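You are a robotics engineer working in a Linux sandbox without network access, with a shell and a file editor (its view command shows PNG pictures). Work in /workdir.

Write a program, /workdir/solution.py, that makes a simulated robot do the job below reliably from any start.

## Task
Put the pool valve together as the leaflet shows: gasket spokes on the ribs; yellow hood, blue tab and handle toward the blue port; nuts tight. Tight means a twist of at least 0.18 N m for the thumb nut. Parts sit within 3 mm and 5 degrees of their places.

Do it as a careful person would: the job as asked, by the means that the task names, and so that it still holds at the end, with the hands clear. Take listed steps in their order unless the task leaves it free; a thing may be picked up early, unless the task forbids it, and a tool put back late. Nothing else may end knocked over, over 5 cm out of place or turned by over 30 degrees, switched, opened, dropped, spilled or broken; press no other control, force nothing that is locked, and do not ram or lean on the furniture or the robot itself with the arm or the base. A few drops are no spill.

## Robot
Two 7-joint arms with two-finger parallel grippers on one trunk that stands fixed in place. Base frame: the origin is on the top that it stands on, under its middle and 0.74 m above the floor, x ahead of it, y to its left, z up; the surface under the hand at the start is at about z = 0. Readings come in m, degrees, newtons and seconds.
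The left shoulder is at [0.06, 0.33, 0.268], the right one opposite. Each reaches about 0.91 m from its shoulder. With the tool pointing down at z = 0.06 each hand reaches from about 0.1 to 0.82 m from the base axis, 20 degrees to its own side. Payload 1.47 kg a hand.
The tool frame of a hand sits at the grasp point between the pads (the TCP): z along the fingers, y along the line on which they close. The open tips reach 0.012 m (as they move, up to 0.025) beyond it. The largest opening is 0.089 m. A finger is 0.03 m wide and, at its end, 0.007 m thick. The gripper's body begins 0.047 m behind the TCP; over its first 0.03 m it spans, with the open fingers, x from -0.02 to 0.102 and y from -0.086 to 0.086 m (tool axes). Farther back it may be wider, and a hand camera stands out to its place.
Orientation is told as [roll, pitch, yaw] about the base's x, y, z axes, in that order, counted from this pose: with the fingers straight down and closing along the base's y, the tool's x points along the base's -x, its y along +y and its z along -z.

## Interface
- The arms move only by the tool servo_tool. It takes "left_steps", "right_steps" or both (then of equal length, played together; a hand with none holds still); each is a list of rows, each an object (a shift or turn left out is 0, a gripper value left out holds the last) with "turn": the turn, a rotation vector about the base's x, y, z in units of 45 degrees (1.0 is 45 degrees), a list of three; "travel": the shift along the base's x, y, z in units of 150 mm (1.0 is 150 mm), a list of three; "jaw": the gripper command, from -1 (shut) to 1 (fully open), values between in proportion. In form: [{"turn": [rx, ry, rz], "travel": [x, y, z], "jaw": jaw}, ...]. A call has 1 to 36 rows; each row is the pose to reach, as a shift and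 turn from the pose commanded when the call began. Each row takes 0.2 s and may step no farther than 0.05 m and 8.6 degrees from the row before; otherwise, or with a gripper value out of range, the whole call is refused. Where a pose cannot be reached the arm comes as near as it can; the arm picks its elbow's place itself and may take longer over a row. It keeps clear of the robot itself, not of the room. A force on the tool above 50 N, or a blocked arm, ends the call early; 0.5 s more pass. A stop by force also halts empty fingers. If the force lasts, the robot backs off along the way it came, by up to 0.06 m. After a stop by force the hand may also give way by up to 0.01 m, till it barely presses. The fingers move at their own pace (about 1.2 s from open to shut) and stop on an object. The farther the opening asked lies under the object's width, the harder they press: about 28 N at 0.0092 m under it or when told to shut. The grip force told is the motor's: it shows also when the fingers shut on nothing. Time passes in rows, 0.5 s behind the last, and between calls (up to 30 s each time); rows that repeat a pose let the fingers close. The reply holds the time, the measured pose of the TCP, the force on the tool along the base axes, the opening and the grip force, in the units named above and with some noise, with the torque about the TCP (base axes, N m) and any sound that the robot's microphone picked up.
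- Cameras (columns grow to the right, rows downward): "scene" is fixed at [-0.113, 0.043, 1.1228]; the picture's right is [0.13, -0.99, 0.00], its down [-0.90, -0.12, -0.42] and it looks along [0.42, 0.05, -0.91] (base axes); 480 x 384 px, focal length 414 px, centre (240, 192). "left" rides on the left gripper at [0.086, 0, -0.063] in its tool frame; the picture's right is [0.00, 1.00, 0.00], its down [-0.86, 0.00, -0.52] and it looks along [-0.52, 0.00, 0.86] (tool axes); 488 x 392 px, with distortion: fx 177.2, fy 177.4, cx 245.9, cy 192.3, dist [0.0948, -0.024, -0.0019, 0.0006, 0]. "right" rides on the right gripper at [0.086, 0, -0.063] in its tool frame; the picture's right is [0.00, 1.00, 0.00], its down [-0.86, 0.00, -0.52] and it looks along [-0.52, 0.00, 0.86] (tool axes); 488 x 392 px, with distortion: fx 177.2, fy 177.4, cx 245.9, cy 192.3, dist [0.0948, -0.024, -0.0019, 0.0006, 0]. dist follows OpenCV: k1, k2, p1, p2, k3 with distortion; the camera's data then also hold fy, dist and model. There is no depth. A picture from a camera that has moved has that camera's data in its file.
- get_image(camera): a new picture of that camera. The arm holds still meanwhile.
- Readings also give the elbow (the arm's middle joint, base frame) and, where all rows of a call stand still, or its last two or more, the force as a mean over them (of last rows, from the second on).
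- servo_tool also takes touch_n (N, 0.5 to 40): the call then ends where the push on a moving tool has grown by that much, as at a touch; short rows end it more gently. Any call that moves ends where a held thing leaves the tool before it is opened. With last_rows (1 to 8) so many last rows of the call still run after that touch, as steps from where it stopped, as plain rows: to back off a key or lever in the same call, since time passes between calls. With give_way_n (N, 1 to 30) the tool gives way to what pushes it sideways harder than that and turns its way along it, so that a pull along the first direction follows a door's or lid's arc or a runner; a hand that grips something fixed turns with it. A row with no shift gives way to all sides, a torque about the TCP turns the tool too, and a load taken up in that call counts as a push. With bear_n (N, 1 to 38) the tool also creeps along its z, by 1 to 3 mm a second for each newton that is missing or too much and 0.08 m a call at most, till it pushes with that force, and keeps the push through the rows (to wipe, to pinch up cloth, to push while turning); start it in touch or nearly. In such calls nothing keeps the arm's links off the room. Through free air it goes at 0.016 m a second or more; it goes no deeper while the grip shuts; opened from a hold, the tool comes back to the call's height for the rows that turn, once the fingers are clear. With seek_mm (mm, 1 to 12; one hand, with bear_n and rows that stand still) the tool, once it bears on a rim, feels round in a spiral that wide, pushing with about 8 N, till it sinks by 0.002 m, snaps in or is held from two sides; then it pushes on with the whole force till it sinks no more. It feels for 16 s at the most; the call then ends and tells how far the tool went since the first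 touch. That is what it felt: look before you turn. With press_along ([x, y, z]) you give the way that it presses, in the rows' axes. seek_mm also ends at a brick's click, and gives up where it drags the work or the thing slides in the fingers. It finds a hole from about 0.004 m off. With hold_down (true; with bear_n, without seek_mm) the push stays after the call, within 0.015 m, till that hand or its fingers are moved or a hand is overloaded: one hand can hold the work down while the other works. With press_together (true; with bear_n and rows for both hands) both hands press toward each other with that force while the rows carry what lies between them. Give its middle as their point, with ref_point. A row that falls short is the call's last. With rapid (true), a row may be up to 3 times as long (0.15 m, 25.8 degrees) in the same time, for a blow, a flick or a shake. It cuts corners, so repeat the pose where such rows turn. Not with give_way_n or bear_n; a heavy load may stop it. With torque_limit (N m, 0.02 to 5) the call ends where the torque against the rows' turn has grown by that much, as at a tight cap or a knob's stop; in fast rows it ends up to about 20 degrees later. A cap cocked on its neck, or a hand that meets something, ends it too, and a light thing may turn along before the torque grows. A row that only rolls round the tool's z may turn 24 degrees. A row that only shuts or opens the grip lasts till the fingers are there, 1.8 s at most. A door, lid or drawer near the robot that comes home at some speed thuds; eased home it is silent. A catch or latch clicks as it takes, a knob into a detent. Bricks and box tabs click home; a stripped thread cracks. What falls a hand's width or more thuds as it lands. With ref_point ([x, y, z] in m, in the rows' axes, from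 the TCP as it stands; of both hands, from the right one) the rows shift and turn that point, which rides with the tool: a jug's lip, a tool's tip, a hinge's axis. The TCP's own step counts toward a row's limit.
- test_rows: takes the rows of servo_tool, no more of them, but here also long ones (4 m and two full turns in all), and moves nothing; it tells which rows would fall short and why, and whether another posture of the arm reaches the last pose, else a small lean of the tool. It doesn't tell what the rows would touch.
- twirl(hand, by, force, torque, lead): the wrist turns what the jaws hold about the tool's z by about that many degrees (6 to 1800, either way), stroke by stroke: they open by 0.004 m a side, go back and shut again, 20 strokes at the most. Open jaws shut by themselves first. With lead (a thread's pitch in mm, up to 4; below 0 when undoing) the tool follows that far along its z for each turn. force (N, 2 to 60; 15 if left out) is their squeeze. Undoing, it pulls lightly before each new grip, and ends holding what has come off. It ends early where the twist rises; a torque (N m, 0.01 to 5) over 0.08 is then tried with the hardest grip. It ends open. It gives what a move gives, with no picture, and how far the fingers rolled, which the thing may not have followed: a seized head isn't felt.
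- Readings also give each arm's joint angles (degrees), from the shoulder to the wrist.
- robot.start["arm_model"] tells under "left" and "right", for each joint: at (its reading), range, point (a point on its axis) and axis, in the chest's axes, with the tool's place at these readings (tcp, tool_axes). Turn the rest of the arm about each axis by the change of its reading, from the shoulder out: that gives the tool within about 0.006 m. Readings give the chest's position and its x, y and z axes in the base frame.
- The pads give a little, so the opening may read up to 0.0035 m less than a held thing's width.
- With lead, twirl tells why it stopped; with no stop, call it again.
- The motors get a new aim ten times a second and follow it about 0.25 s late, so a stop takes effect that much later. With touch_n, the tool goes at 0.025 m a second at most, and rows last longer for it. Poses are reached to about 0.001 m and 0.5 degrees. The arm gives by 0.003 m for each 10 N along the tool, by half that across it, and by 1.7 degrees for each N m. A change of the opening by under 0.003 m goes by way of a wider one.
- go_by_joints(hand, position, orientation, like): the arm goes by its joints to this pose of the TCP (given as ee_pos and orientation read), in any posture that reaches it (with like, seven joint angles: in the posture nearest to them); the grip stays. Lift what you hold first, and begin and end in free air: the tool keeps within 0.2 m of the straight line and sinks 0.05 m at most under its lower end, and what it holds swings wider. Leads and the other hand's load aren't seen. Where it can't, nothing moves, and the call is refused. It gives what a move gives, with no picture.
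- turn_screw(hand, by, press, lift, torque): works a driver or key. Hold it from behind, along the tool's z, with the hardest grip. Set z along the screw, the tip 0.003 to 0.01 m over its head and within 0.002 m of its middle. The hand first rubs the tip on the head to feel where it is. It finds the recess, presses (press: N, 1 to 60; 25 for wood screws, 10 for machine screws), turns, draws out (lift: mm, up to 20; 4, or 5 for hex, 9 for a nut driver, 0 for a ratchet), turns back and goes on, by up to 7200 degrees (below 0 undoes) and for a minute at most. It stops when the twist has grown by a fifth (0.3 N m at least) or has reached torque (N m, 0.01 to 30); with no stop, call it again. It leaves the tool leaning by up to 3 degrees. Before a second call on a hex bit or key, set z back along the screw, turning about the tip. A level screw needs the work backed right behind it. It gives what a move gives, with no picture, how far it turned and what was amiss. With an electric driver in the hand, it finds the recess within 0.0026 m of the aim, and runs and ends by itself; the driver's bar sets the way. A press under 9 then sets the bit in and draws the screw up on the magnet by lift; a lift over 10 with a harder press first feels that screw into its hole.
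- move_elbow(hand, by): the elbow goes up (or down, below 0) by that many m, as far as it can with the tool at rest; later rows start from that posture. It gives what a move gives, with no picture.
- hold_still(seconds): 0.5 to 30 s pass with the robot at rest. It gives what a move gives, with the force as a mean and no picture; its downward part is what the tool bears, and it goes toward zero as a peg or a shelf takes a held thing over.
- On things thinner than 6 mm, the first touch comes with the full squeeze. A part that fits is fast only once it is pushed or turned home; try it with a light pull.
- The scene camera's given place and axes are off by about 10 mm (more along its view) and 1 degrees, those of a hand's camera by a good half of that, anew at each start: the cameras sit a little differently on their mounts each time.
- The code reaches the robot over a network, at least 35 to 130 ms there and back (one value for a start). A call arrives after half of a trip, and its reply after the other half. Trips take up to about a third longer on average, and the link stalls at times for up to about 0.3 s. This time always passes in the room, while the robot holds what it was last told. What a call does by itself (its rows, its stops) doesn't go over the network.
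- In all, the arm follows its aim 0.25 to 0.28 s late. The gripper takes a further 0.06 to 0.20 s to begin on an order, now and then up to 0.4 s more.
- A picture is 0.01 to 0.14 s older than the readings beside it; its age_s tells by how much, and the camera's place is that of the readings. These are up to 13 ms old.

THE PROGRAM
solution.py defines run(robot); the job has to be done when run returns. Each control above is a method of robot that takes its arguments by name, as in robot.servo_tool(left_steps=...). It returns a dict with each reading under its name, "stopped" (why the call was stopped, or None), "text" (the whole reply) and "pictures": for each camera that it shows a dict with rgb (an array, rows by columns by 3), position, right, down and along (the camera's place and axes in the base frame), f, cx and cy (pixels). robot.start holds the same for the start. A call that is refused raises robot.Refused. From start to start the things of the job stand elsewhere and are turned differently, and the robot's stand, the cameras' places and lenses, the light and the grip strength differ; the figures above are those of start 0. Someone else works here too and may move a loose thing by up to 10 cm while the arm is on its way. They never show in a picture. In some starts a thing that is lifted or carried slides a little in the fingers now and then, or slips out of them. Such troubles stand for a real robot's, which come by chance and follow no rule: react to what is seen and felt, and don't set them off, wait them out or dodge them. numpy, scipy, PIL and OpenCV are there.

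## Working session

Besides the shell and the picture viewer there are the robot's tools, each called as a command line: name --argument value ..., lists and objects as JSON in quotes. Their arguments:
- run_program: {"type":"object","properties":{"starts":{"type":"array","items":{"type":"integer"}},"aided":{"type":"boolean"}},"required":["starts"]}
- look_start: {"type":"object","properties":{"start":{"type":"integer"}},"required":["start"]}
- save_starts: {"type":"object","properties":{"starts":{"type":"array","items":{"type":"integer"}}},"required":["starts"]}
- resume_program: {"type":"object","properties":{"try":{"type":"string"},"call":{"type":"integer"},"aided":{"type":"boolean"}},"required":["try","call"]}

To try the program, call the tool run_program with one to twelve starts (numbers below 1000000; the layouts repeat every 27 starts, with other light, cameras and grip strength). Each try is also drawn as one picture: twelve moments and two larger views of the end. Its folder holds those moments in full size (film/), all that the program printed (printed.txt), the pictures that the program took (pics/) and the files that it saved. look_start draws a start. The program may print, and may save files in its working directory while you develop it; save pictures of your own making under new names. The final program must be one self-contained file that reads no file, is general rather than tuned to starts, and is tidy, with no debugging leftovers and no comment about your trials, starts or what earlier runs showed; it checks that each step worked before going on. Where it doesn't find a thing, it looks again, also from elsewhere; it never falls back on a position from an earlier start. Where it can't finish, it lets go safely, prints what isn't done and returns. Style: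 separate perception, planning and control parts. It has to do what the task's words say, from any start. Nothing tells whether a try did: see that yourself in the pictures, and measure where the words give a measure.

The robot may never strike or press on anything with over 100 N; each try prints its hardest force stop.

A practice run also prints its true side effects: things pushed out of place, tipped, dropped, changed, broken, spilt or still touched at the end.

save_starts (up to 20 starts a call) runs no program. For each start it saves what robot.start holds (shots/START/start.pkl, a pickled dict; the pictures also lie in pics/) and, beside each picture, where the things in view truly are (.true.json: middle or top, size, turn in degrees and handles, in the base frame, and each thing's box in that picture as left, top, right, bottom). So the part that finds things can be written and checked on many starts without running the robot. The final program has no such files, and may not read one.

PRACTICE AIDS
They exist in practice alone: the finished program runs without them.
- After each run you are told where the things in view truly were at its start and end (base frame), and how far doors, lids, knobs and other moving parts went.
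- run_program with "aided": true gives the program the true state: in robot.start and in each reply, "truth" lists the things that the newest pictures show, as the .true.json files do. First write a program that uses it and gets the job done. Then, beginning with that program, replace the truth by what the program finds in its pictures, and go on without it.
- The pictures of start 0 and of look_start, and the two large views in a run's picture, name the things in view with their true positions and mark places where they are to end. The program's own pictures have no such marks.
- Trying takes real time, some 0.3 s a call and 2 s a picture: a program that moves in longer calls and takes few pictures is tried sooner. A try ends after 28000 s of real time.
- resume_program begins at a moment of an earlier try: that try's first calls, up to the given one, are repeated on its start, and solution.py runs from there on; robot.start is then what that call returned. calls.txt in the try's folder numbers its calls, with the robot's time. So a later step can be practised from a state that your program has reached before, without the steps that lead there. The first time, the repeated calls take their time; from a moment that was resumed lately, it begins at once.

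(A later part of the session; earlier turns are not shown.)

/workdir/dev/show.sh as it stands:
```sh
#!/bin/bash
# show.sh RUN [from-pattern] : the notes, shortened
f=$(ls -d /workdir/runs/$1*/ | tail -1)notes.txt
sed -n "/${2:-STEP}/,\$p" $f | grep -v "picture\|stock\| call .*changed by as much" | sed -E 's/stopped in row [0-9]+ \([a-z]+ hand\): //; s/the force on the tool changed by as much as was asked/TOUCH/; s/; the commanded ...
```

```bash
cd /workdir; for r in 118 120; do echo == $r; grep -n "SETBACK" runs/031_start$r/notes.txt; done; grep -n "no clear way" -B14 -A14 runs/031_start118/notes.txt | grep -v picture | cut -c1-200 | head -60
```

```text
== 118
75: 127.2 SETBACK the left arm has no clear way 
77: 127.2 SETBACK the left arm has no clear way 
195: 300.6 SETBACK the cover did not go in 
307: 579.1 SETBACK the fingers missed the nut 
408: 861.5 SETBACK the fingers missed the handle 
== 120
266: 577.9 SETBACK the nut slipped out of the fingers 
424: 978.0 SETBACK the fingers missed the handle 
492:1089.3 SETBACK the pin slipped out of the fingers 
514:1136.7 SETBACK the pin slipped out of the fingers 
61- 114.2   insert [-0.5  -0.33 43.37] [-0.0301 -0.0869  0.1643] [ 0.4 -0.3 -0.4] None 
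62- 119.2    call 60 servo_tool stopped in row 22 (left hand): the force on the tool changed by as much as was asked; the commanded pose now lies on the row's line, as far along as the tool got [] 
63- 119.2   insert [-0.28 -0.89  2.97] [0.0692 0.0867 0.1643] [0.3 0.3 1.5] stopped in row 22 (left hand): the force on the tool changed by as much as was asked; the commanded pose now lies on the row
65- 120.2   before gasket (289.8 -50.9 53.0 y30.2 t0.0) | err [-0.2  0.1  1. ] true y-150 t2
66- 120.2   regard gasket (290.1 -51.1 51.6 y30.1 t2.3) 0.4461 | err [-0.1 -0.  -0.5] true y-150 t2
67- 120.2    loose gasket (290.2 -51.2 51.6 y30.1 t2.3) 0.4475 | err [ 0.  -0.1 -0.4] true y-150 t2
68- 120.2    final gasket (290.1 -51.1 51.6 y30.1 t2.3) | err [-0.1 -0.  -0.5] true y-150 t2
69- 120.2   insert [ 0.05 -1.15  1.57] [-0.94 -2.08  0.1 ] [ 0.15 -0.04  0.6 ] None 
70- 120.2   insert [ 0.05 -1.15  1.57] [-0.94 -2.08  0.1 ] [ 0.15 -0.04  0.6 ] None 
72- 127.2 INSPECT gasket 0.846 (290.2 -50.9 50.6 y30.3 t0.8) [1.16 0.84] 1 | err [0.2 0.  0.6] true y-150 t0
73- 127.2 STEP 1 rotor after call 67 
74- 127.2 choose rotor (99.5 198.4 17.9 y-106.3 t16.9) to_seat 2.636 left (70.4 184.6 110.5 y-102.3 t152.0) | err [-1.8  0.5  1.3] true y-105 t17
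75: 127.2 SETBACK the left arm has no clear way 
76- 127.2 choose rotor (99.5 198.4 17.9 y-106.3 t16.9) to_seat 4.466 left (74.5 188.7 77.4 y35.4 t143.5) | err [-1.8  0.5  1.3] true y-105 t17
77: 127.2 SETBACK the left arm has no clear way 
78- 127.2 choose rotor (99.5 198.4 17.9 y-106.3 t16.9) to_seat 4.928 left (73.4 191.5 77.3 y-168.0 t143.1) | err [-1.8  0.5  1.3] true y-105 t17
79- 140.6 travel left (26.8 179.9 141.3 y131.8 t143.1) [0.0008 0.2913] [  74.  -63.   62.  164.   20.   83. -125.] [131. -34.   2. 164. -19.  82. -83.] None 
81- 148.6 travel left (32.7 181.4 133.3 y-168.0 t143.1) [0.0008 0.2052] [129. -34.   2. 166. -19.  81. -28.] [130. -34.   2. 165. -19.  81. -28.] None 
83- 149.7   track rotor 0.7847 (102.1 198.4 15.9 y-105.4 t16.6) 2 | err [ 1.   0.2 -0.6] true y-105 t17
84- 154.7   settled [ 0.0002  0.0003 -0.0003] [-0.0171 -0.1024 -0.03  ] 
85- 155.8   at grip [-0.4928 -0.517   0.438 ] None 
86- 157.2   clasp rotor 0.0175 0.0178 [0.08 0.18 0.1 ] 
87- 163.4 travel left (282.2 -54.6 186.2 y-149.9 t160.1) [0.003  0.3189] [130.   2. -62. 124. -21.  60. -70.] [ 69.   0.   0. 125. -23.  61. -69.] None 
89- 164.5   before rotor (290.9 -51.5 119.1 y-90.0 t0.4) | err [1.1 0.5 0.1] true y-90 t0
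90- 164.5   regard rotor (290.3 -51.6 117.2 y-90.0 t0.2) 0.3721 | err [ 0.4  0.3 -1.8] true y-90 t0
91- 164.5    loose rotor (290.3 -51.7 117.2 y-90.0 t0.3) 0.3767 | err [ 0.4  0.3 -1.8] true y-90 t0
```

```bash
cd /workdir && W=200 bash dev/show.sh 031_start120 "STEP 10" "travel\|settled" | head -120
```

```text
1061.2 STEP 10 pin after call 524 
1061.2 choose pin (484.4 -239.5 18.2 y76.4 t89.5) to_seat 7.294 left (461.2 -233.8 40.2 y-13.6 t161.5) | err [0. -0.3 0.3] true y-106 t90
1069.8 track pin 0.6741 (484.5 -239.4 17.9 y76.6 t90.0) 2 | err [0.1 -0.2 -0.1] true y-106 t90
1077.0 at grip [-0.1045 -0.0883 0.0416] 
1078.4 clasp pin 0.0156 0.016 [-0.05 0.35 2.45] 
1084.6 before pin (289.4 100.3 165.9 y90.0 t90.0) | err [-0.8 -0.7 0.9] true y-90 t88
1084.6 regard pin (290.4 101.0 163.6 y90.0 t89.9) 0.4561 | err [0.2 0. -1.4] true y-90 t88
1084.6 loose pin (289.9 101.5 161.7 y90.3 t92.6) 0.6159 | err [-0.3 0.7 -3.7] true y-90 t88
1084.6 final pin (290.7 100.7 164.5 y90.3 t92.6) | err [0.5 -0.2 -0.9] true y-90 t88
1087.2 insert [-37.99 0.38 0.2 ] [-0.0441 0.06 -0.1263] [0.4 -0.4 -0.3] 
1087.2 insert [-37.99 0.38 0.2 ] [-0.0441 0.06 -0.1263] [0.4 -0.4 -0.3] 
1087.2 insert [-37.99 0.38 0.2 ] [-0.0441 0.06 -0.1263] [0.4 -0.4 -0.3] 
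1089.3 SETBACK the pin slipped out of the fingers 
1102.9 find pin [0.306 0.0994 0.1395] 0.6929 (295.0 129.1 100.4 y158.3 t90.0) | err [-0.1 0.3 -0.6] true y158 t90
1114.1 INSPECT handle 0.9455 (339.1 100.1 124.4 y-89.3 t0.4) [2.79 0.89] 2 | err [-0.4 -0.2 -2.2] true y-90 t0
1114.1 choose pin (295.0 129.1 100.4 y158.3 t90.0) to_seat 3.826 right (286.2 107.0 122.6 y68.3 t162.0) | err [-0.1 0.3 -0.6] true y158 t90
1126.8 track pin 0.8469 (295.0 128.8 101.5 y158.4 t90.9) 2 | err [-0.1 0.1 0.4] true y158 t90
1134.0 at grip [-0.3481 0.2074 0.5532] 
1135.5 clasp pin 0.0148 0.016 [0.29 -0.3 0.34] 
1136.7 call 571 servo_tool the held thing left the tool [] 
1136.7 SETBACK the pin slipped out of the fingers 
1154.1 find pin [0.2977 0.1372 0.1158] 0.1158 (312.4 14.7 75.5 y-138.7 t90.4) | err [4.3 -117.4 -25.5] true y156 t90
1168.2 find pin [0.34 0.1 -0. ] 0 
1179.7 find pin [0.2 0.096 0. ] 0 
1189.8 find pin [0.45 0.096 0. ] 0 
1197.7 find pin [0.2 0.326 0. ] 0 
1207.5 find pin [0.45 0.326 0. ] 0 
1220.1 find pin [0.2 -0.134 0. ] 0 
1232.5 find pin [0.45 -0.134 0. ] 0 
1246.9 find pin [0.2 0.556 0. ] 0 (58.4 418.2 27.9 y-81.6 t92.9) | err [-252.3 279. -73.5] true y156 t90
1260.2 find pin [0.45 0.556 0. ] 0 
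1271.0 find pin [0.2 -0.364 0. ] 0 
1280.4 find pin [0.45 -0.364 0. ] 0 
1293.2 find pin [0.3489 0.1 0.0528] 0.7758 (299.9 130.9 101.0 y155.5 t89.8) | err [0.1 -0. 0.1] true y156 t90
1293.2 choose pin (299.9 130.9 101.0 y155.5 t89.8) to_table_unturned 3.239 right (300.6 137.0 119.1 y110.0 t180.0) | err [0.1 -0. 0.1] true y156 t90
1310.0 track pin 0.5517 (300.1 130.9 100.5 y155.8 t88.5) 2 | err [0.3 -0. -0.2] true y156 t90
1320.0 at grip [-0.3645 -0.2603 -0.6433] 
1321.7 clasp pin 0.0236 0.03881 [-2.76 -6.64 3.19] 
1328.0 before pin (172.7 62.3 65.9 y95.7 t87.4) | err [2.5 -0.9 8.2] true y161 t124
1328.0 regard pin (172.9 62.3 64.4 y96.3 t87.4) 0.1038 | err [2.7 -0.8 6.8] true y161 t124
1328.0 loose pin (172.4 61.6 54.5 y95.7 t83.2) 0.1432 | err [2.1 -1.7 -2.5] true y161 t124
1328.0 final pin (173.3 62.7 56.2 y95.7 t83.2) | err [3. -0.6 -0.9] true y161 t124
1334.2 choose pin (173.2 58.9 14.0 y95.6 t87.6) table 2.968 right (175.5 59.1 37.8 y-174.4 t164.4) | err [3. -4.3 -43.6] true y161 t124
1340.1 track pin 0.8152 (173.0 50.7 6.8 y140.0 t89.6) 1 | err [0. -0.3 -1.1] true y140 t90
1340.1 choose pin (173.0 50.7 8.1 y140.0 t89.6) to_seat 1.581 right (162.7 38.3 28.6 y50.0 t179.6) | err [0. -0.3 0.2] true y140 t90
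1348.7 track pin 0.8312 (172.7 50.9 7.5 y139.7 t89.5) 3 | err [-0.2 -0.1 -0.4] true y140 t90
1356.5 at grip [-0.2525 -0.159 -0.0861] 
1358.0 clasp pin 0.0161 0.016 [0.01 -0.07 0.07] 
1363.1 before pin (289.5 98.5 165.3 y89.8 t89.9) | err [0.3 -0.6 0.3] true y90 t90
1363.1 regard pin (289.1 98.6 164.2 y89.9 t89.8) 0.5968 | err [-0.1 -0.4 -0.8] true y90 t90
1363.1 loose pin (287.6 98.7 162.5 y89.9 t88.9) 0.614 | err [-1.6 -0.3 -2.3] true y90 t90
1363.1 final pin (290.0 98.5 165.3 y89.9 t89.8) | err [0.8 -0.5 0.4] true y90 t90
1365.8 insert [-37.93 -0.52 0.12] [-0. 0.278 -0.0188] [0.1 0.4 -0.4] 
1365.8 insert [-37.93 -0.52 0.12] [-0. 0.278 -0.0188] [0.1 0.4 -0.4] 
1365.8 insert [-37.93 -0.52 0.12] [-0. 0.278 -0.0188] [0.1 0.4 -0.4] 
1371.0 insert [0.8475 -0.0516 -0.6406] [0.1011 -0.2217 0.0817] [-0.1 0.8 -0.3] 
1378.4 pushed [0.1881 -0.8407 -0.3422] [-1. 0.3 0.5] 0 TOUCH 
1383.7 INSPECT pin 0.8615 (326.6 99.6 134.2 y90.5 t91.4) [3.47 0.9 ] 1 | err [-0.6 0.7 -4. ] true y89 t87
1389.8 INSPECT pin 0.8623 (327.8 99.4 137.3 y90.1 t84.4) [1.3 3.39] 2 | err [0.6 0.4 0.1] true y89 t87
1392.0 END real 2117 cpu 88.24 
```

```bash
cd /workdir && for r in 121 122; do echo == $r; grep -n "nut did not go in" -B16 -A1 runs/031_start$r/notes.txt | grep -v "picture\|   call\|loose" | sed -E 's/stopped in row.*/TOUCH/' | cut -c1-170; done
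```

```text
== 121
240- 460.4   settled [0.     0.0002 0.0009] [-0.2179 -0.0746 -0.041 ] 
241- 460.4   insert [ 0.09  0.08 14.42] [-0.2179 -0.0746 -0.041 ] [ 0.7  1.2 -1. ] None 
242- 460.4   insert [ 0.09  0.08 14.42] [-0.2179 -0.0746 -0.041 ] [ 0.7  1.2 -1. ] None 
243- 460.4   insert [ 0.09  0.08 14.42] [-0.2179 -0.0746 -0.041 ] [ 0.7  1.2 -1. ] None 
245- 464.5   insert [ 0.23 -0.9   4.12] [-0.1833  0.0192 -0.0409] [-1.1  0.2  0.9] TOUCH
247- 465.5   before nut (287.8 252.7 103.6 y-30.6 t0.2) | err [-0.2 -0.3 -0.9] true y-111 t0
248- 465.5   regard nut (288.6 252.3 104.3 y-30.6 t0.3) 0.5925 | err [ 0.6 -0.7 -0.2] true y-111 t0
250- 465.5    final nut (287.7 252.6 103.6 y-30.6 t0.3) | err [-0.3 -0.3 -0.9] true y-111 t0
251- 465.5   insert [ 0.22 -0.95  4.12] [-0.2881  0.0087 -0.0405] [-0.39  0.1  -0.14] None 
252- 465.5   insert [ 0.22 -0.95  4.12] [-0.2881  0.0087 -0.0405] [-0.39  0.1  -0.14] None 
253- 465.5   insert [ 0.22 -0.95  4.12] [-0.2881  0.0087 -0.0405] [-0.39  0.1  -0.14] None 
255- 468.0   insert [ 0.12 -0.55  3.92] [-0.2881  0.0087 -0.0405] [ 0.1 -0.3  1. ] TOUCH
256: 468.0 SETBACK the nut did not go in 
257- 471.5 travel left (291.4 252.1 172.0 y-20.2 t173.8) [0.0043 0.3926] [ 23. -37.  -4. 158.  -3.  66.   1.] [ 19. -38.   0. 158.  -0.  66.  -1.] None 
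--
315- 595.2   settled [-0.0001 -0.0002 -0.0011] [ 0.0625 -0.107  -0.0404] 
316- 595.2   insert [-0.07 -0.12 12.42] [ 0.0625 -0.107  -0.0404] [ 0.4  0.  -1.4] None 
317- 595.2   insert [-0.07 -0.12 12.42] [ 0.0625 -0.107  -0.0404] [ 0.4  0.  -1.4] None 
318- 595.2   insert [-0.07 -0.12 12.42] [ 0.0625 -0.107  -0.0404] [ 0.4  0.  -1.4] None 
320- 598.8   insert [-0.47 -0.92  4.52] [ 0.0625 -0.107  -0.0404] [-0.4  0.9 -0.9] TOUCH
322- 599.9   before nut (393.1 251.6 103.9 y59.4 t0.1) | err [ 0.1 -0.4 -1.6] true y-149 t1
323- 599.9   regard nut (394.2 251.4 105.0 y59.4 t0.1) 0.5606 | err [ 1.1 -0.6 -0.5] true y-149 t1
325- 599.9    final nut (393.1 251.6 103.9 y59.4 t0.1) | err [ 0.1 -0.4 -1.6] true y-149 t1
326- 599.9   insert [-0.48 -0.93  4.42] [ 0.045  -0.0619 -0.0408] [0.09 0.39 0.1 ] None 
327- 599.9   insert [-0.48 -0.93  4.42] [ 0.045  -0.0619 -0.0408] [0.09 0.39 0.1 ] None 
328- 599.9   insert [-0.48 -0.93  4.42] [ 0.045  -0.0619 -0.0408] [0.09 0.39 0.1 ] None 
330- 603.0   insert [-0.48 -0.63  4.02] [ 0.045  -0.0619 -0.0408] [-0.6  0.7  0.1] TOUCH
331: 603.0 SETBACK the nut did not go in 
332- 606.5 travel left (392.5 252.9 169.4 y-10.7 t179.4) [0.0019 0.1674] [ 27. -22. -14. 149.  -7.  52.   8.] [ 13. -21.   0. 148.  -0.  52.   3.] None 
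--
388- 735.7   settled [-0.0006 -0.     -0.0001] [-0.0184 -0.1318 -0.1356] 
389- 735.7   insert [-0.54 -0.06 13.4 ] [-0.0184 -0.1318 -0.1356] [ 0.8 -0.2 -0.4] None 
390- 735.7   insert [-0.54 -0.06 13.4 ] [-0.0184 -0.1318 -0.1356] [ 0.8 -0.2 -0.4] None 
391- 735.7   insert [-0.54 -0.06 13.4 ] [-0.0184 -0.1318 -0.1356] [ 0.8 -0.2 -0.4] None 
393- 739.5   insert [-0.33  0.87  4.4 ] [-0.1553 -0.1674 -0.1368] [-0.3 -0.3  0.4] TOUCH
395- 740.6   before nut (286.1 148.4 103.9 y59.3 t0.2) | err [ 0.   0.4 -1.6] true y37 t1
396- 740.6   regard nut (286.6 149.3 105.1 y59.3 t0.4) 0.5049 | err [ 0.6  1.4 -0.4] true y37 t1
398- 740.6    final nut (286.1 148.3 103.9 y59.3 t0.4) | err [ 0.1  0.4 -1.6] true y37 t1
399- 740.6   insert [-0.41  0.83  4.41] [-0.3062 -0.1892 -0.1357] [ 0.08 -0.64 -0.15] None 
400- 740.6   insert [-0.41  0.83  4.41] [-0.3062 -0.1892 -0.1357] [ 0.08 -0.64 -0.15] None 
401- 740.6   insert [-0.41  0.83  4.41] [-0.3062 -0.1892 -0.1357] [ 0.08 -0.64 -0.15] None 
403- 744.1   insert [0.14 0.16 3.81] [-0.2556 -0.103  -0.1343] [ 0.6  0.3 -0.3] TOUCH
404: 744.1 SETBACK the nut did not go in 
405- 747.8 travel right (285.8 146.1 167.5 y59.6 t179.0) [0.0029 0.3066] [ 44.  15.  22. 111.  -7.  55.  10.] [ 64.  14.   0. 110.   1.  55.   5.] None 
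== 122
210- 383.2   settled [0.0002 0.0002 0.0002] [0.0277 0.2584 0.3492] 
211- 383.2   insert [ 0.06  0.22 13.73] [0.0277 0.2584 0.3492] [ 1.  -0.4 -1.8] None 
212- 383.2   insert [ 0.06  0.22 13.73] [0.0277 0.2584 0.3492] [ 1.  -0.4 -1.8] None 
213- 383.2   insert [ 0.06  0.22 13.73] [0.0277 0.2584 0.3492] [ 1.  -0.4 -1.8] None 
215- 387.1   insert [0.66 0.82 4.33] [0.0277 0.2584 0.3492] [-0.4  0.4 -2. ] TOUCH
217- 388.1   before nut (393.4 147.5 103.9 y15.1 t0.3) | err [ 0.4 -0.5 -0.6] true y147 t0
218- 388.1   regard nut (394.0 147.3 104.6 y15.1 t0.3) 0.5822 | err [ 1.  -0.8  0.1] true y147 t0
220- 388.1    final nut (393.4 147.6 103.9 y15.1 t0.3) | err [ 0.4 -0.5 -0.6] true y147 t0
221- 388.1   insert [0.65 0.85 4.45] [0.1579 0.301  0.3486] [-0.39 -0.17 -0.82] None 
222- 388.1   insert [0.65 0.85 4.45] [0.1579 0.301  0.3486] [-0.39 -0.17 -0.82] None 
223- 388.1   insert [0.65 0.85 4.45] [0.1579 0.301  0.3486] [-0.39 -0.17 -0.82] None 
225- 391.0   insert [ 1.4  -0.08  4.15] [0.1162 0.2101 0.3486] [-0.3 -0.4 -0.4] TOUCH
226: 391.0 SETBACK the nut did not go in 
227- 394.5 travel left (393.4 146.6 168.9 y-24.8 t179.4) [0.0031 0.2366] [-24. -20.  50. 140.  19.  54. -12.] [ 29. -13.  -0. 141.   0.  51.   4.] None 
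--
283- 522.2   settled [ 0.0005 -0.0001  0.0002] [-0.1903 -0.0825 -0.2245] 
284- 522.2   insert [ 0.53 -0.22 13.68] [-0.1903 -0.0825 -0.2245] [ 0.6  0.  -1.5] None 
285- 522.2   insert [ 0.53 -0.22 13.68] [-0.1903 -0.0825 -0.2245] [ 0.6  0.  -1.5] None 
286- 522.2   insert [ 0.53 -0.22 13.68] [-0.1903 -0.0825 -0.2245] [ 0.6  0.  -1.5] None 
288- 525.9   insert [0.68 1.   5.49] [-0.1473  0.0078 -0.2244] [0.4 0.9 0.6] TOUCH
290- 527.0   before nut (287.9 254.2 105.0 y-45.4 t0.2) | err [ 0.9 -0.7 -0.5] true y-81 t1
291- 527.0   regard nut (288.1 254.1 105.2 y-45.4 t0.2) 0.5948 | err [ 1.1 -0.9 -0.3] true y-81 t1
293- 527.0    final nut (287.9 254.2 105.0 y-45.4 t0.2) | err [ 0.9 -0.8 -0.5] true y-81 t1
294- 527.0   insert [0.73 0.97 5.5 ] [-0.1609  0.1711 -0.125 ] [-0.52 -0.58 -0.01] None 
295- 527.0   insert [0.73 0.97 5.5 ] [-0.1609  0.1711 -0.125 ] [-0.52 -0.58 -0.01] None 
296- 527.0   insert [0.73 0.97 5.5 ] [-0.1609  0.1711 -0.125 ] [-0.52 -0.58 -0.01] None 
298- 530.8   insert [1.06 0.8  5.19] [-0.2911  0.1225 -0.1996] [-0.2 -2.9  0.3] TOUCH
299: 530.8 SETBACK the nut did not go in 
300- 534.3 travel left (292.7 250.9 170.2 y-25.3 t165.2) [0.0028 0.3115] [ 42. -30. -22. 151. -11.  73.   4.] [ 20. -29.   0. 152.  -1.  72.  -5.] None 
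```

```bash
cd /workdir && for p in "133 slipped" "119 cover.slipped" "122 missed.the.washer" ; do set -- $p; echo == $1; grep -n "$2" -B7 -A5 runs/031_start$1/notes.txt | grep -v "picture\|loose\|settled" | sed -E 's/stopped in row.*asked.*/TOUCH/' | cut -c1-190; done
```

```text
== 133
168- 292.5 travel right (200.0 -387.2 95.9 y-20.2 t151.3) [0.001 0.323] [-33. -27.  13. 165.   4.  70.  -6.] [-21. -26.   0. 165.  -1.  70.  -0.] None 
170- 293.6   track nut 0.7367 (158.5 -373.0 0.1 y0.3 t0.8) 2 | err [ 0.6 -0.  -0.4] true y-105 t0
172- 300.2   at grip [ 0.167  -0.3979 -0.4024] None 
173- 301.6   clasp nut 0.0262 0.0252 [-0.21 -0.05  0.2 ] 
174: 303.3 SETBACK the nut slipped out of the fingers 
175- 308.5 travel right (202.8 -434.9 148.5 y-54.0 t170.0) [0.0006 0.416 ] [-46. -52.   6. 168.   8.  73.   8.] [-39. -52.  -0. 169.   2.  73.  14.] None 
177- 312.1 travel right (233.5 -366.0 148.5 y6.0 t170.0) [0.0004 0.303 ] [-20. -53.  12. 169.   6.  73. -22.] [ -9. -52.   0. 169.  -2.  73. -14.] None 
179- 313.2 find nut [ 0.1584 -0.3739  0.0664] 0.6802 (160.6 -384.2 12.5 y9.4 t90.2) | err [-0.  -0.5  0.5] true y-173 t90
--
223- 439.1 travel right (182.3 -465.5 101.6 y-49.9 t166.7) [0.0005 0.3616] [-42. -39.  -8. 171.  -5.  61.   6.] [-49. -39.  -0. 170.   1.  62.   1.] None 
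225- 440.2   track nut 0.763 (168.8 -446.8 -0.7 y-2.0 t0.2) 2 | err [-0.1  0.2 -1.2] true y84 t0
227- 446.7   at grip [0.9894 0.1718 0.1776] None 
228- 448.1   clasp nut 0.0261 0.0252 [-0.1   0.18  0.14] 
229- 453.1    call 241 servo_tool stopped in row 14 (right hand): the held thing left the tool; the commanded pose is now the measured one [] 
230: 453.1 SETBACK the nut slipped out of the fingers 
231- 455.5 travel right (368.2 -248.6 165.4 y-42.0 t170.0) [0.0019 0.3016] [-14. -35.  33. 156.  13.  49.  50.] [ 18. -29.   1. 157. -11.  48.  69.] None 
233- 460.6 travel right (357.4 -215.4 165.4 y78.0 t170.0) [0.0011 0.1527] [ 17. -29.  -1. 157.  11.  48. -69.] [ 18. -29.  -1. 157.  11.  48. -69.] None 
235- 461.7 find nut [ 0.3532 -0.2351  0.2074] 0.7989 (291.0 -381.0 0.8 y-3.2 t0.5) | err [ 1.  -0.1  0.3] true y82 t0
--
239- 470.7 travel right (302.5 -383.9 101.4 y-9.9 t172.8) [0.0011 0.3326] [-17. -27.   5. 164.   3.  50.  -5.] [-13. -27.  -0. 164.   0.  50.  -3.] None 
241- 471.8   track nut 0.8348 (289.8 -381.2 -0.3 y-3.0 t0.4) 2 | err [-0.2 -0.2 -0.8] true y82 t0
243- 479.2   at grip [ 0.3028 -0.4024  0.0425] None 
244- 480.6   clasp nut 0.0261 0.0252 [-0.06  0.08  0.34] 
245: 482.2 SETBACK the nut slipped out of the fingers 
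246- 487.9 travel right (311.8 -452.7 148.5 y-72.5 t170.0) [0.0006 0.3965] [-34. -26.   4. 154.  10.  60.  36.] [-30. -26.  -1. 154.   7.  59.  38.] None 
248- 493.1 travel right (340.0 -325.1 148.5 y47.5 t170.0) [0.0013 0.3143] [ -4. -26.  10. 154.  -3.  58. -41.] [  5. -26.   1. 154.  -7.  59. -38.] None 
250- 494.2 find nut [ 0.2891 -0.3808  0.0665] 0.7371 (291.6 -372.8 0.1 y6.4 t0.4) | err [-0.3  0.2 -0.4] true y94 t0
== 119
141- 258.5 travel right (86.0 -514.3 106.6 y-84.2 t164.8) [0.0023 0.2232] [-80. -36.  -2. 168.  -1.  63.   3.] [-82. -36.  -0. 168.   0.  63.   2.] None 
143- 259.6   track cover 0.9434 (82.6 -488.1 -0.4 y176.6 t0.2) 2 | err [ 0.4  0.3 -1.2] true y176 t0
145- 265.2   at grip [-0.1954  0.1117 -0.8737] None 
146- 267.5   clasp cover 0.051 0.052 [-0.01  0.21  0.59] 
147- 269.8    call 156 servo_tool stopped in row 5 (right hand): the held thing left the tool; the commanded pose is now the measured one [] 
148: 269.8 SETBACK the cover slipped out of the fingers 
149- 274.6 travel right (42.7 -554.6 148.5 y-114.7 t170.0) [0.0026 0.3781] [-90. -37.  -7. 162.  -1.  65.  19.] [-97. -37.  -0. 162.   3.  65.  16.] None 
151- 278.1 travel right (117.8 -547.7 148.5 y-54.7 t170.0) [0.0026 0.4036] [-69. -38.  -2. 162.  -5.  66. -14.] [-73. -37.   0. 162.  -3.  65. -16.] None 
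153- 279.2 find cover [ 0.0742 -0.486   0.08  ] 1.034 (84.6 -487.9 -0.1 y171.2 t0.2) | err [-0.5  0.3 -0.9] true y170 t0
== 122
101- 173.7 travel left (394.8 389.1 560.0 y10.0 t175.0) [0.0016 0.4517] [ -2. -14.  -6.  75.  -2. 114.   2.] [-10. -14.  -0.  75.  -0. 114.   0.] None 
102- 178.7 travel right (218.3 256.5 97.1 y99.9 t172.8) [0.0023 0.1662] [ 44.  36.  35.  99. -21.  47. -13.] [ 73.  30.   1.  99.   5.  44. -30.] None 
104- 179.8   track washer 0.8667 (214.5 267.0 -0.4 y1.9 t1.2) 1 | err [ 0.5  0.  -0.4] true y-146 t0
106- 188.8    call 107 servo_tool TOUCH
107- 188.8   at grip [ 0.18  0.26 11.83] TOUCH
108: 191.9 SETBACK the fingers missed the washer 
109- 194.9 choose washer (214.5 267.0 0.4 y-0.0 t1.2) to_seat 4.945 left (216.6 273.6 29.9 y69.5 t138.9) | err [0.5 0.  0.4] true y-146 t0
110- 200.5 travel right (394.8 -388.9 560.0 y-10.0 t175.0) [0.0039 0.2702] [ -8. -14.  -2.  76.  -0. 114.   0.] [-10. -14.   0.  75.  -0. 114.   0.] None 
111- 203.7 travel left (234.0 323.2 90.2 y7.7 t138.9) [0.0021 0.1448] [ -9. -21. -22. 165.  20.  67. -27.] [-28. -19.  -2. 165.  26.  70. -33.] None 
113- 207.8 travel left (231.9 317.0 82.6 y69.5 t138.9) [0.0045 0.1287] [-19. -19. -11. 167.  25.  66.  24.] [-27. -18.  -2. 166.  28.  68.  22.] None 
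115- 208.9   track washer 0.5853 (214.1 266.5 -0.4 y-11.3 t0.5) 2 | err [ 0.1 -0.5 -0.4] true y-146 t0
117- 218.0   at grip [ 0.1037 -0.9394 -0.908 ] None 
118- 219.6   clasp washer 0.0001 0.034 [-0.04  0.06  0.05] 
119: 222.9 SETBACK the fingers missed the washer 
120- 225.9 choose washer (214.1 266.5 0.1 y0.0 t0.5) to_seat 5.048 right (216.8 267.6 27.5 y-160.0 t172.6) | err [ 0.1 -0.5  0.1] true y-146 t0
121- 230.6 travel left (394.8 389.1 560.0 y10.0 t175.0) [0.0028 0.294 ] [ -4. -14.  -4.  74.  -2. 114.   1.] [-10. -14.  -0.  75.  -0. 114.   0.] None 
122- 238.2 travel right (225.1 271.0 96.9 y-160.0 t172.6) [0.0025 0.3242] [  47.   47.   38.   78.  -22.   67. -115.] [  72.   41.    1.   79.    6.   65. -130.] None 
124- 239.2   track washer 0.7528 (262.4 297.1 -0.1 y0.0 t0.7) 1 | err [ 0.4  0.1 -0.1] true y-146 t0
```

```bash
cd /workdir && for p in "138 did.not.go" "117 did.not.go" "118 cover.did.not.go" ; do set -- $p; echo == $1; grep -n "$2" -B14 -A16 runs/031_start$1/notes.txt | grep -v "picture\|loose\|settled\|   call\|travel" | sed -E 's/stopped in row.*asked.*/TOUCH/' | uniq -f1 | cut -c1-170; done
```

```text
== 138
60- 114.1   insert [ 0.66 -0.19 43.4 ] [ 0.1297 -0.1754  0.0919] [ 0.1  0.3 -0.9] None 
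63- 116.3   insert [ 1.06  0.21 30.2 ] [ 0.1297 -0.1754  0.0919] [-0.5 -0.3  0. ] TOUCH
65- 117.4   before gasket (341.7 -100.5 81.0 y29.9 t0.2) | err [-0.3  0.5 -0. ] true y30 t1
66- 117.4   regard gasket (342.1 -100.6 81.3 y30.1 t0.4) 0.4645 | err [0.  0.4 0.3] true y30 t1
68- 117.4    final gasket (342.1 -100.6 81.3 y30.1 t0.4) | err [0.  0.4 0.3] true y30 t1
69- 117.4   insert [ 2.09 -0.55 31.33] [ 0.2851 -0.2861  0.2281] [-0.44  0.58 -0.08] None 
73- 119.3   insert [ 1.89 -0.55 31.03] [ 0.2851 -0.2861  0.2281] [-0.8  0.6 -0.3] TOUCH
74: 119.3 SETBACK the gasket did not go in 
77- 124.3   before gasket (337.8 -98.7 119.4 y29.6 t0.2) | err [ 0.8  0.3 -0.6] true y30 t0
78- 124.3   regard gasket (337.5 -98.5 119.1 y29.5 t0.1) 0.4561 | err [ 0.5  0.5 -0.9] true y30 t0
80- 124.3    final gasket (337.5 -98.5 119.1 y29.5 t0.1) | err [ 0.5  0.5 -0.9] true y30 t0
82- 128.3   insert [ 0.06  0.36 44.88] [ 0.1368 -0.2053 -0.164 ] [0.1 0.6 0.6] None 
86- 133.7   insert [ 0.7914  0.9375 -0.3703] [ 0.1003 -0.0687 -0.1633] [-1.6 -0.4  0.6] TOUCH
88- 139.6 INSPECT gasket 0.8442 (340.8 -99.4 51.1 y29.8 t0.4) [1.54 0.43] 1 | err [ 0.9 -0.4  1.1] true y30 t0
89- 139.6 STEP 1 rotor after call 83 
90- 139.6 choose rotor (177.3 135.9 16.8 y-38.7 t15.2) to_seat 1.229 right (190.1 114.6 108.3 y-38.7 t164.8) | err [0.3 0.6 0.5] true y-38 t16
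--
132- 211.6   insert [-0.57 -0.62 77.29] [-0.1262 -0.0242 -0.0324] [0.6 0.1 0.1] None 
135- 213.1   insert [ 1.13 -0.82 67.09] [-0.1262 -0.0242 -0.0324] [0.6 0.8 0.1] TOUCH
137- 214.2   before washer (340.6 -100.5 147.1 y-45.2 t0.1) | err [-0.4 -0.5  0.1] true y104 t0
138- 214.2   regard washer (340.3 -100.3 146.7 y-45.2 t0.9) 0.496 | err [-0.7 -0.3 -0.3] true y104 t0
140- 214.2    final washer (340.4 -100.5 147.1 y-45.2 t0.9) | err [-0.5 -0.6  0.1] true y104 t0
141- 214.2   insert [ 0.48 -0.46 66.77] [ 0.7795  0.4027 -0.0265] [ 0.2  -0.04 -0.08] None 
145- 215.8   insert [ 0.18 -0.56 60.57] [ 0.7795  0.4027 -0.0265] [-0.3  0.6  0.1] TOUCH
146: 215.8 SETBACK the washer did not go in 
149- 220.1   before washer (339.3 -100.2 182.6 y-59.7 t0.2) | err [ 0.3 -1.2 -0.4] true y91 t20
150- 220.1   regard washer (339.9 -100.3 183.5 y-59.6 t6.4) 0.2925 | err [ 1.1 -1.6  0.5] true y91 t20
152- 220.1    final washer (338.8 -99.0 183.3 y-58.1 t25.5) | err [ 0.3 -1.2 -0. ] true y91 t20
154- 221.8   insert [ 0.2   0.37 77.8 ] [-0.0462 -0.1081 -0.2618] [-0.4  0.4 -0.8] None 
158- 226.3   insert [-0.53  0.8  13.18] [ 0.0487 -0.0767 -0.3619] [ 0.3 -0.3 -0.4] TOUCH
160- 227.3   before washer (339.4 -99.3 93.7 y-60.6 t0.0) | err [ 0.4 -0.3 -0.3] true y90 t7
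161- 227.3   regard washer (339.3 -99.1 92.7 y-60.5 t0.8) 0.4898 | err [ 0.3 -0.1 -1.3] true y90 t7
== 117
99- 179.9   insert [ 0.09  0.59 36.56] [ 0.3841 -0.1449  0.1182] [ 0.   0.4 -0.7] None 
102- 183.8   insert [-0.41  1.19 12.96] [ 0.3841 -0.1449  0.1182] [ 0.3 -0.3 -0.5] TOUCH
104- 184.9   before rotor (289.6 101.2 72.9 y-90.1 t0.4) | err [ 0.5 -0.1 -1.1] true y-90 t1
105- 184.9   regard rotor (289.4 101.3 73.0 y-90.2 t0.3) 0.529 | err [ 0.4  0.1 -1. ] true y-90 t1
107- 184.9    final rotor (289.4 101.3 73.0 y-90.2 t0.3) | err [ 0.4  0.1 -1. ] true y-90 t1
108- 184.9   insert [-0.61  1.32 13.06] [0.3335 0.0034 0.0206] [-0.02 -0.3   0.21] None 
112- 187.3   insert [-0.18  1.22 13.06] [0.3333 0.1034 0.0215] [-0.6 -0.7 -1.7] TOUCH
113: 187.3 SETBACK the rotor did not go in 
116- 193.2   before rotor (289.9 99.5 118.4 y-90.2 t0.2) | err [ 0.  -0.4 -1.6] true y-90 t1
117- 193.2   regard rotor (289.3 99.8 118.4 y-90.2 t0.6) 0.4621 | err [-0.4 -0.4 -1.6] true y-90 t1
119- 193.2    final rotor (289.3 99.8 118.4 y-90.2 t0.6) | err [-0.4 -0.4 -1.6] true y-90 t1
121- 196.8   insert [ 0.07  0.41 35.37] [-0.0432 -0.0704  0.0099] [-0.2 -0.3 -1.8] None 
125- 200.6   insert [-0.6   2.01 12.17] [-0.0434  0.0296  0.0099] [ 0.1 -0.6 -0.6] TOUCH
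127- 201.9   before rotor (289.6 101.9 72.2 y-90.2 t0.1) | err [-0.4 -0.1 -0.8] true y-90 t0
128- 201.9   regard rotor (290.1 100.8 72.3 y-90.3 t0.9) 0.5695 | err [-0.1 -0.6 -0.7] true y-90 t0
--
415- 880.6   insert [ 0.24  0.49 29.96] [-0.0422  0.0285  0.1222] [ 0.2 -0.6 -0.1] None 
418- 883.0   insert [ 1.64 -0.01 23.36] [-0.0422  0.0285  0.1222] [ 0.5 -0.7  0.2] TOUCH
420- 884.1   before handle (291.8 99.9 150.3 y-90.1 t0.1) | err [-0.3  0.6 -0.5] true y-90 t1
421- 884.1   regard handle (291.8 100.0 150.3 y-90.1 t0.1) 0.6146 | err [-0.3  0.7 -0.5] true y-90 t1
423- 884.1    final handle (291.8 100.0 150.3 y-90.1 t0.1) | err [-0.3  0.7 -0.5] true y-90 t1
424- 884.1   insert [ 1.72  0.04 23.34] [-0.1068  0.0516  0.1239] [0.07 0.22 0.73] None 
428- 886.0   insert [ 1.18  0.34 23.34] [-0.1064 -0.0484  0.1238] [-0.2  0.4  0.1] TOUCH
429: 886.0 SETBACK the handle did not go in 
432- 890.4   before handle (290.1 98.4 182.4 y-90.1 t0.1) | err [-1.   0.1 -0.4] true y-90 t1
433- 890.4   regard handle (290.1 98.4 182.5 y-90.1 t0.1) 0.6248 | err [-0.9  0.1 -0.4] true y-90 t1
435- 890.4    final handle (290.1 98.4 182.5 y-90.1 t0.1) | err [-0.9  0.1 -0.4] true y-90 t1
437- 892.9   insert [-0.24  0.38 29.4 ] [ 0.0551 -0.0811 -0.3489] [ 0.2 -0.5 -0.8] None 
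441- 895.5   insert [ 1.11  0.25 19.38] [ 0.3552  0.0188 -0.3487] [ 0.   2.4 -1.3] TOUCH
443- 896.6   before handle (291.3 99.9 146.8 y-90.5 t0.5) | err [-0.1  0.6 -0.5] true y-90 t0
444- 896.6   regard handle (291.2 100.0 147.0 y-90.5 t0.6) 0.642 | err [-0.2  0.8 -0.3] true y-90 t0
== 118
181- 293.4   insert [-0.24  0.12 70.89] [-0.3333  0.0457  0.2868] [-0.6  0.4 -2.4] None 
183- 297.1   insert [-0.54 -0.18 24.99] [-0.3333  0.0457  0.2868] [-0.8  0.4 -2.6] TOUCH
185- 298.2   before cover (289.5 -50.2 110.2 y-89.7 t0.3) | err [-0.4 -0.3  3.5] true y-85 t0
186- 298.2   regard cover (289.4 -49.7 107.9 y-86.8 t1.1) 0.2286 | err [ 0.1 -0.1  1.1] true y-85 t0
188- 298.2     spun cover (289.3 -50.2 105.6 y-85.7 t0.5) 0.5091 | err [-0.1 -0.1 -1.1] true y-85 t0
189- 298.2    final cover (289.3 -50.2 105.6 y-85.8 t0.5) | err [-0.1 -0.1 -1.1] true y-85 t0
190- 298.2   insert [-0.78 -0.23 20.57] [-0.52  0.03  4.2 ] [ 0.21 -0.38 -2.8 ] None 
194- 300.6   insert [-0.53 -0.05 20.07] [-0.13 -0.06  4.21] [-0.1 -0.5 -1.7] TOUCH
195: 300.6 SETBACK the cover did not go in 
198- 306.1   before cover (289.9 -49.8 180.7 y-90.1 t0.4) | err [ 0.   0.  -1.1] true y-90 t0
199- 306.1   regard cover (289.9 -49.9 180.8 y-89.8 t0.5) 0.516 | err [ 0.1 -0.1 -1. ] true y-90 t0
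201- 306.1     spun cover (289.9 -49.9 180.8 y-89.9 t0.5) 0.5173 | err [ 0.1 -0.1 -1. ] true y-90 t0
202- 306.1    final cover (289.9 -49.9 180.8 y-89.8 t0.5) | err [ 0.1 -0.1 -1. ] true y-90 t0
204- 308.1   insert [-0.12 -0.09 70.69] [-0.0165  0.0252  0.1873] [-0.7  0.1 -3.4] None 
208- 313.6   insert [ 0.2502 -0.3066 -0.8138] [-0.0413 -0.0717  0.1873] [ 1.  -0.8 -2.7] TOUCH
210- 318.8 INSPECT cover 0.9896 (290.3 -50.2 83.9 y-89.9 t0.5) [1.15 0.47] 1 | err [ 0.2  0.7 -1.8] true y-90 t0
211- 318.8 STEP 5 nut after call 176 
```

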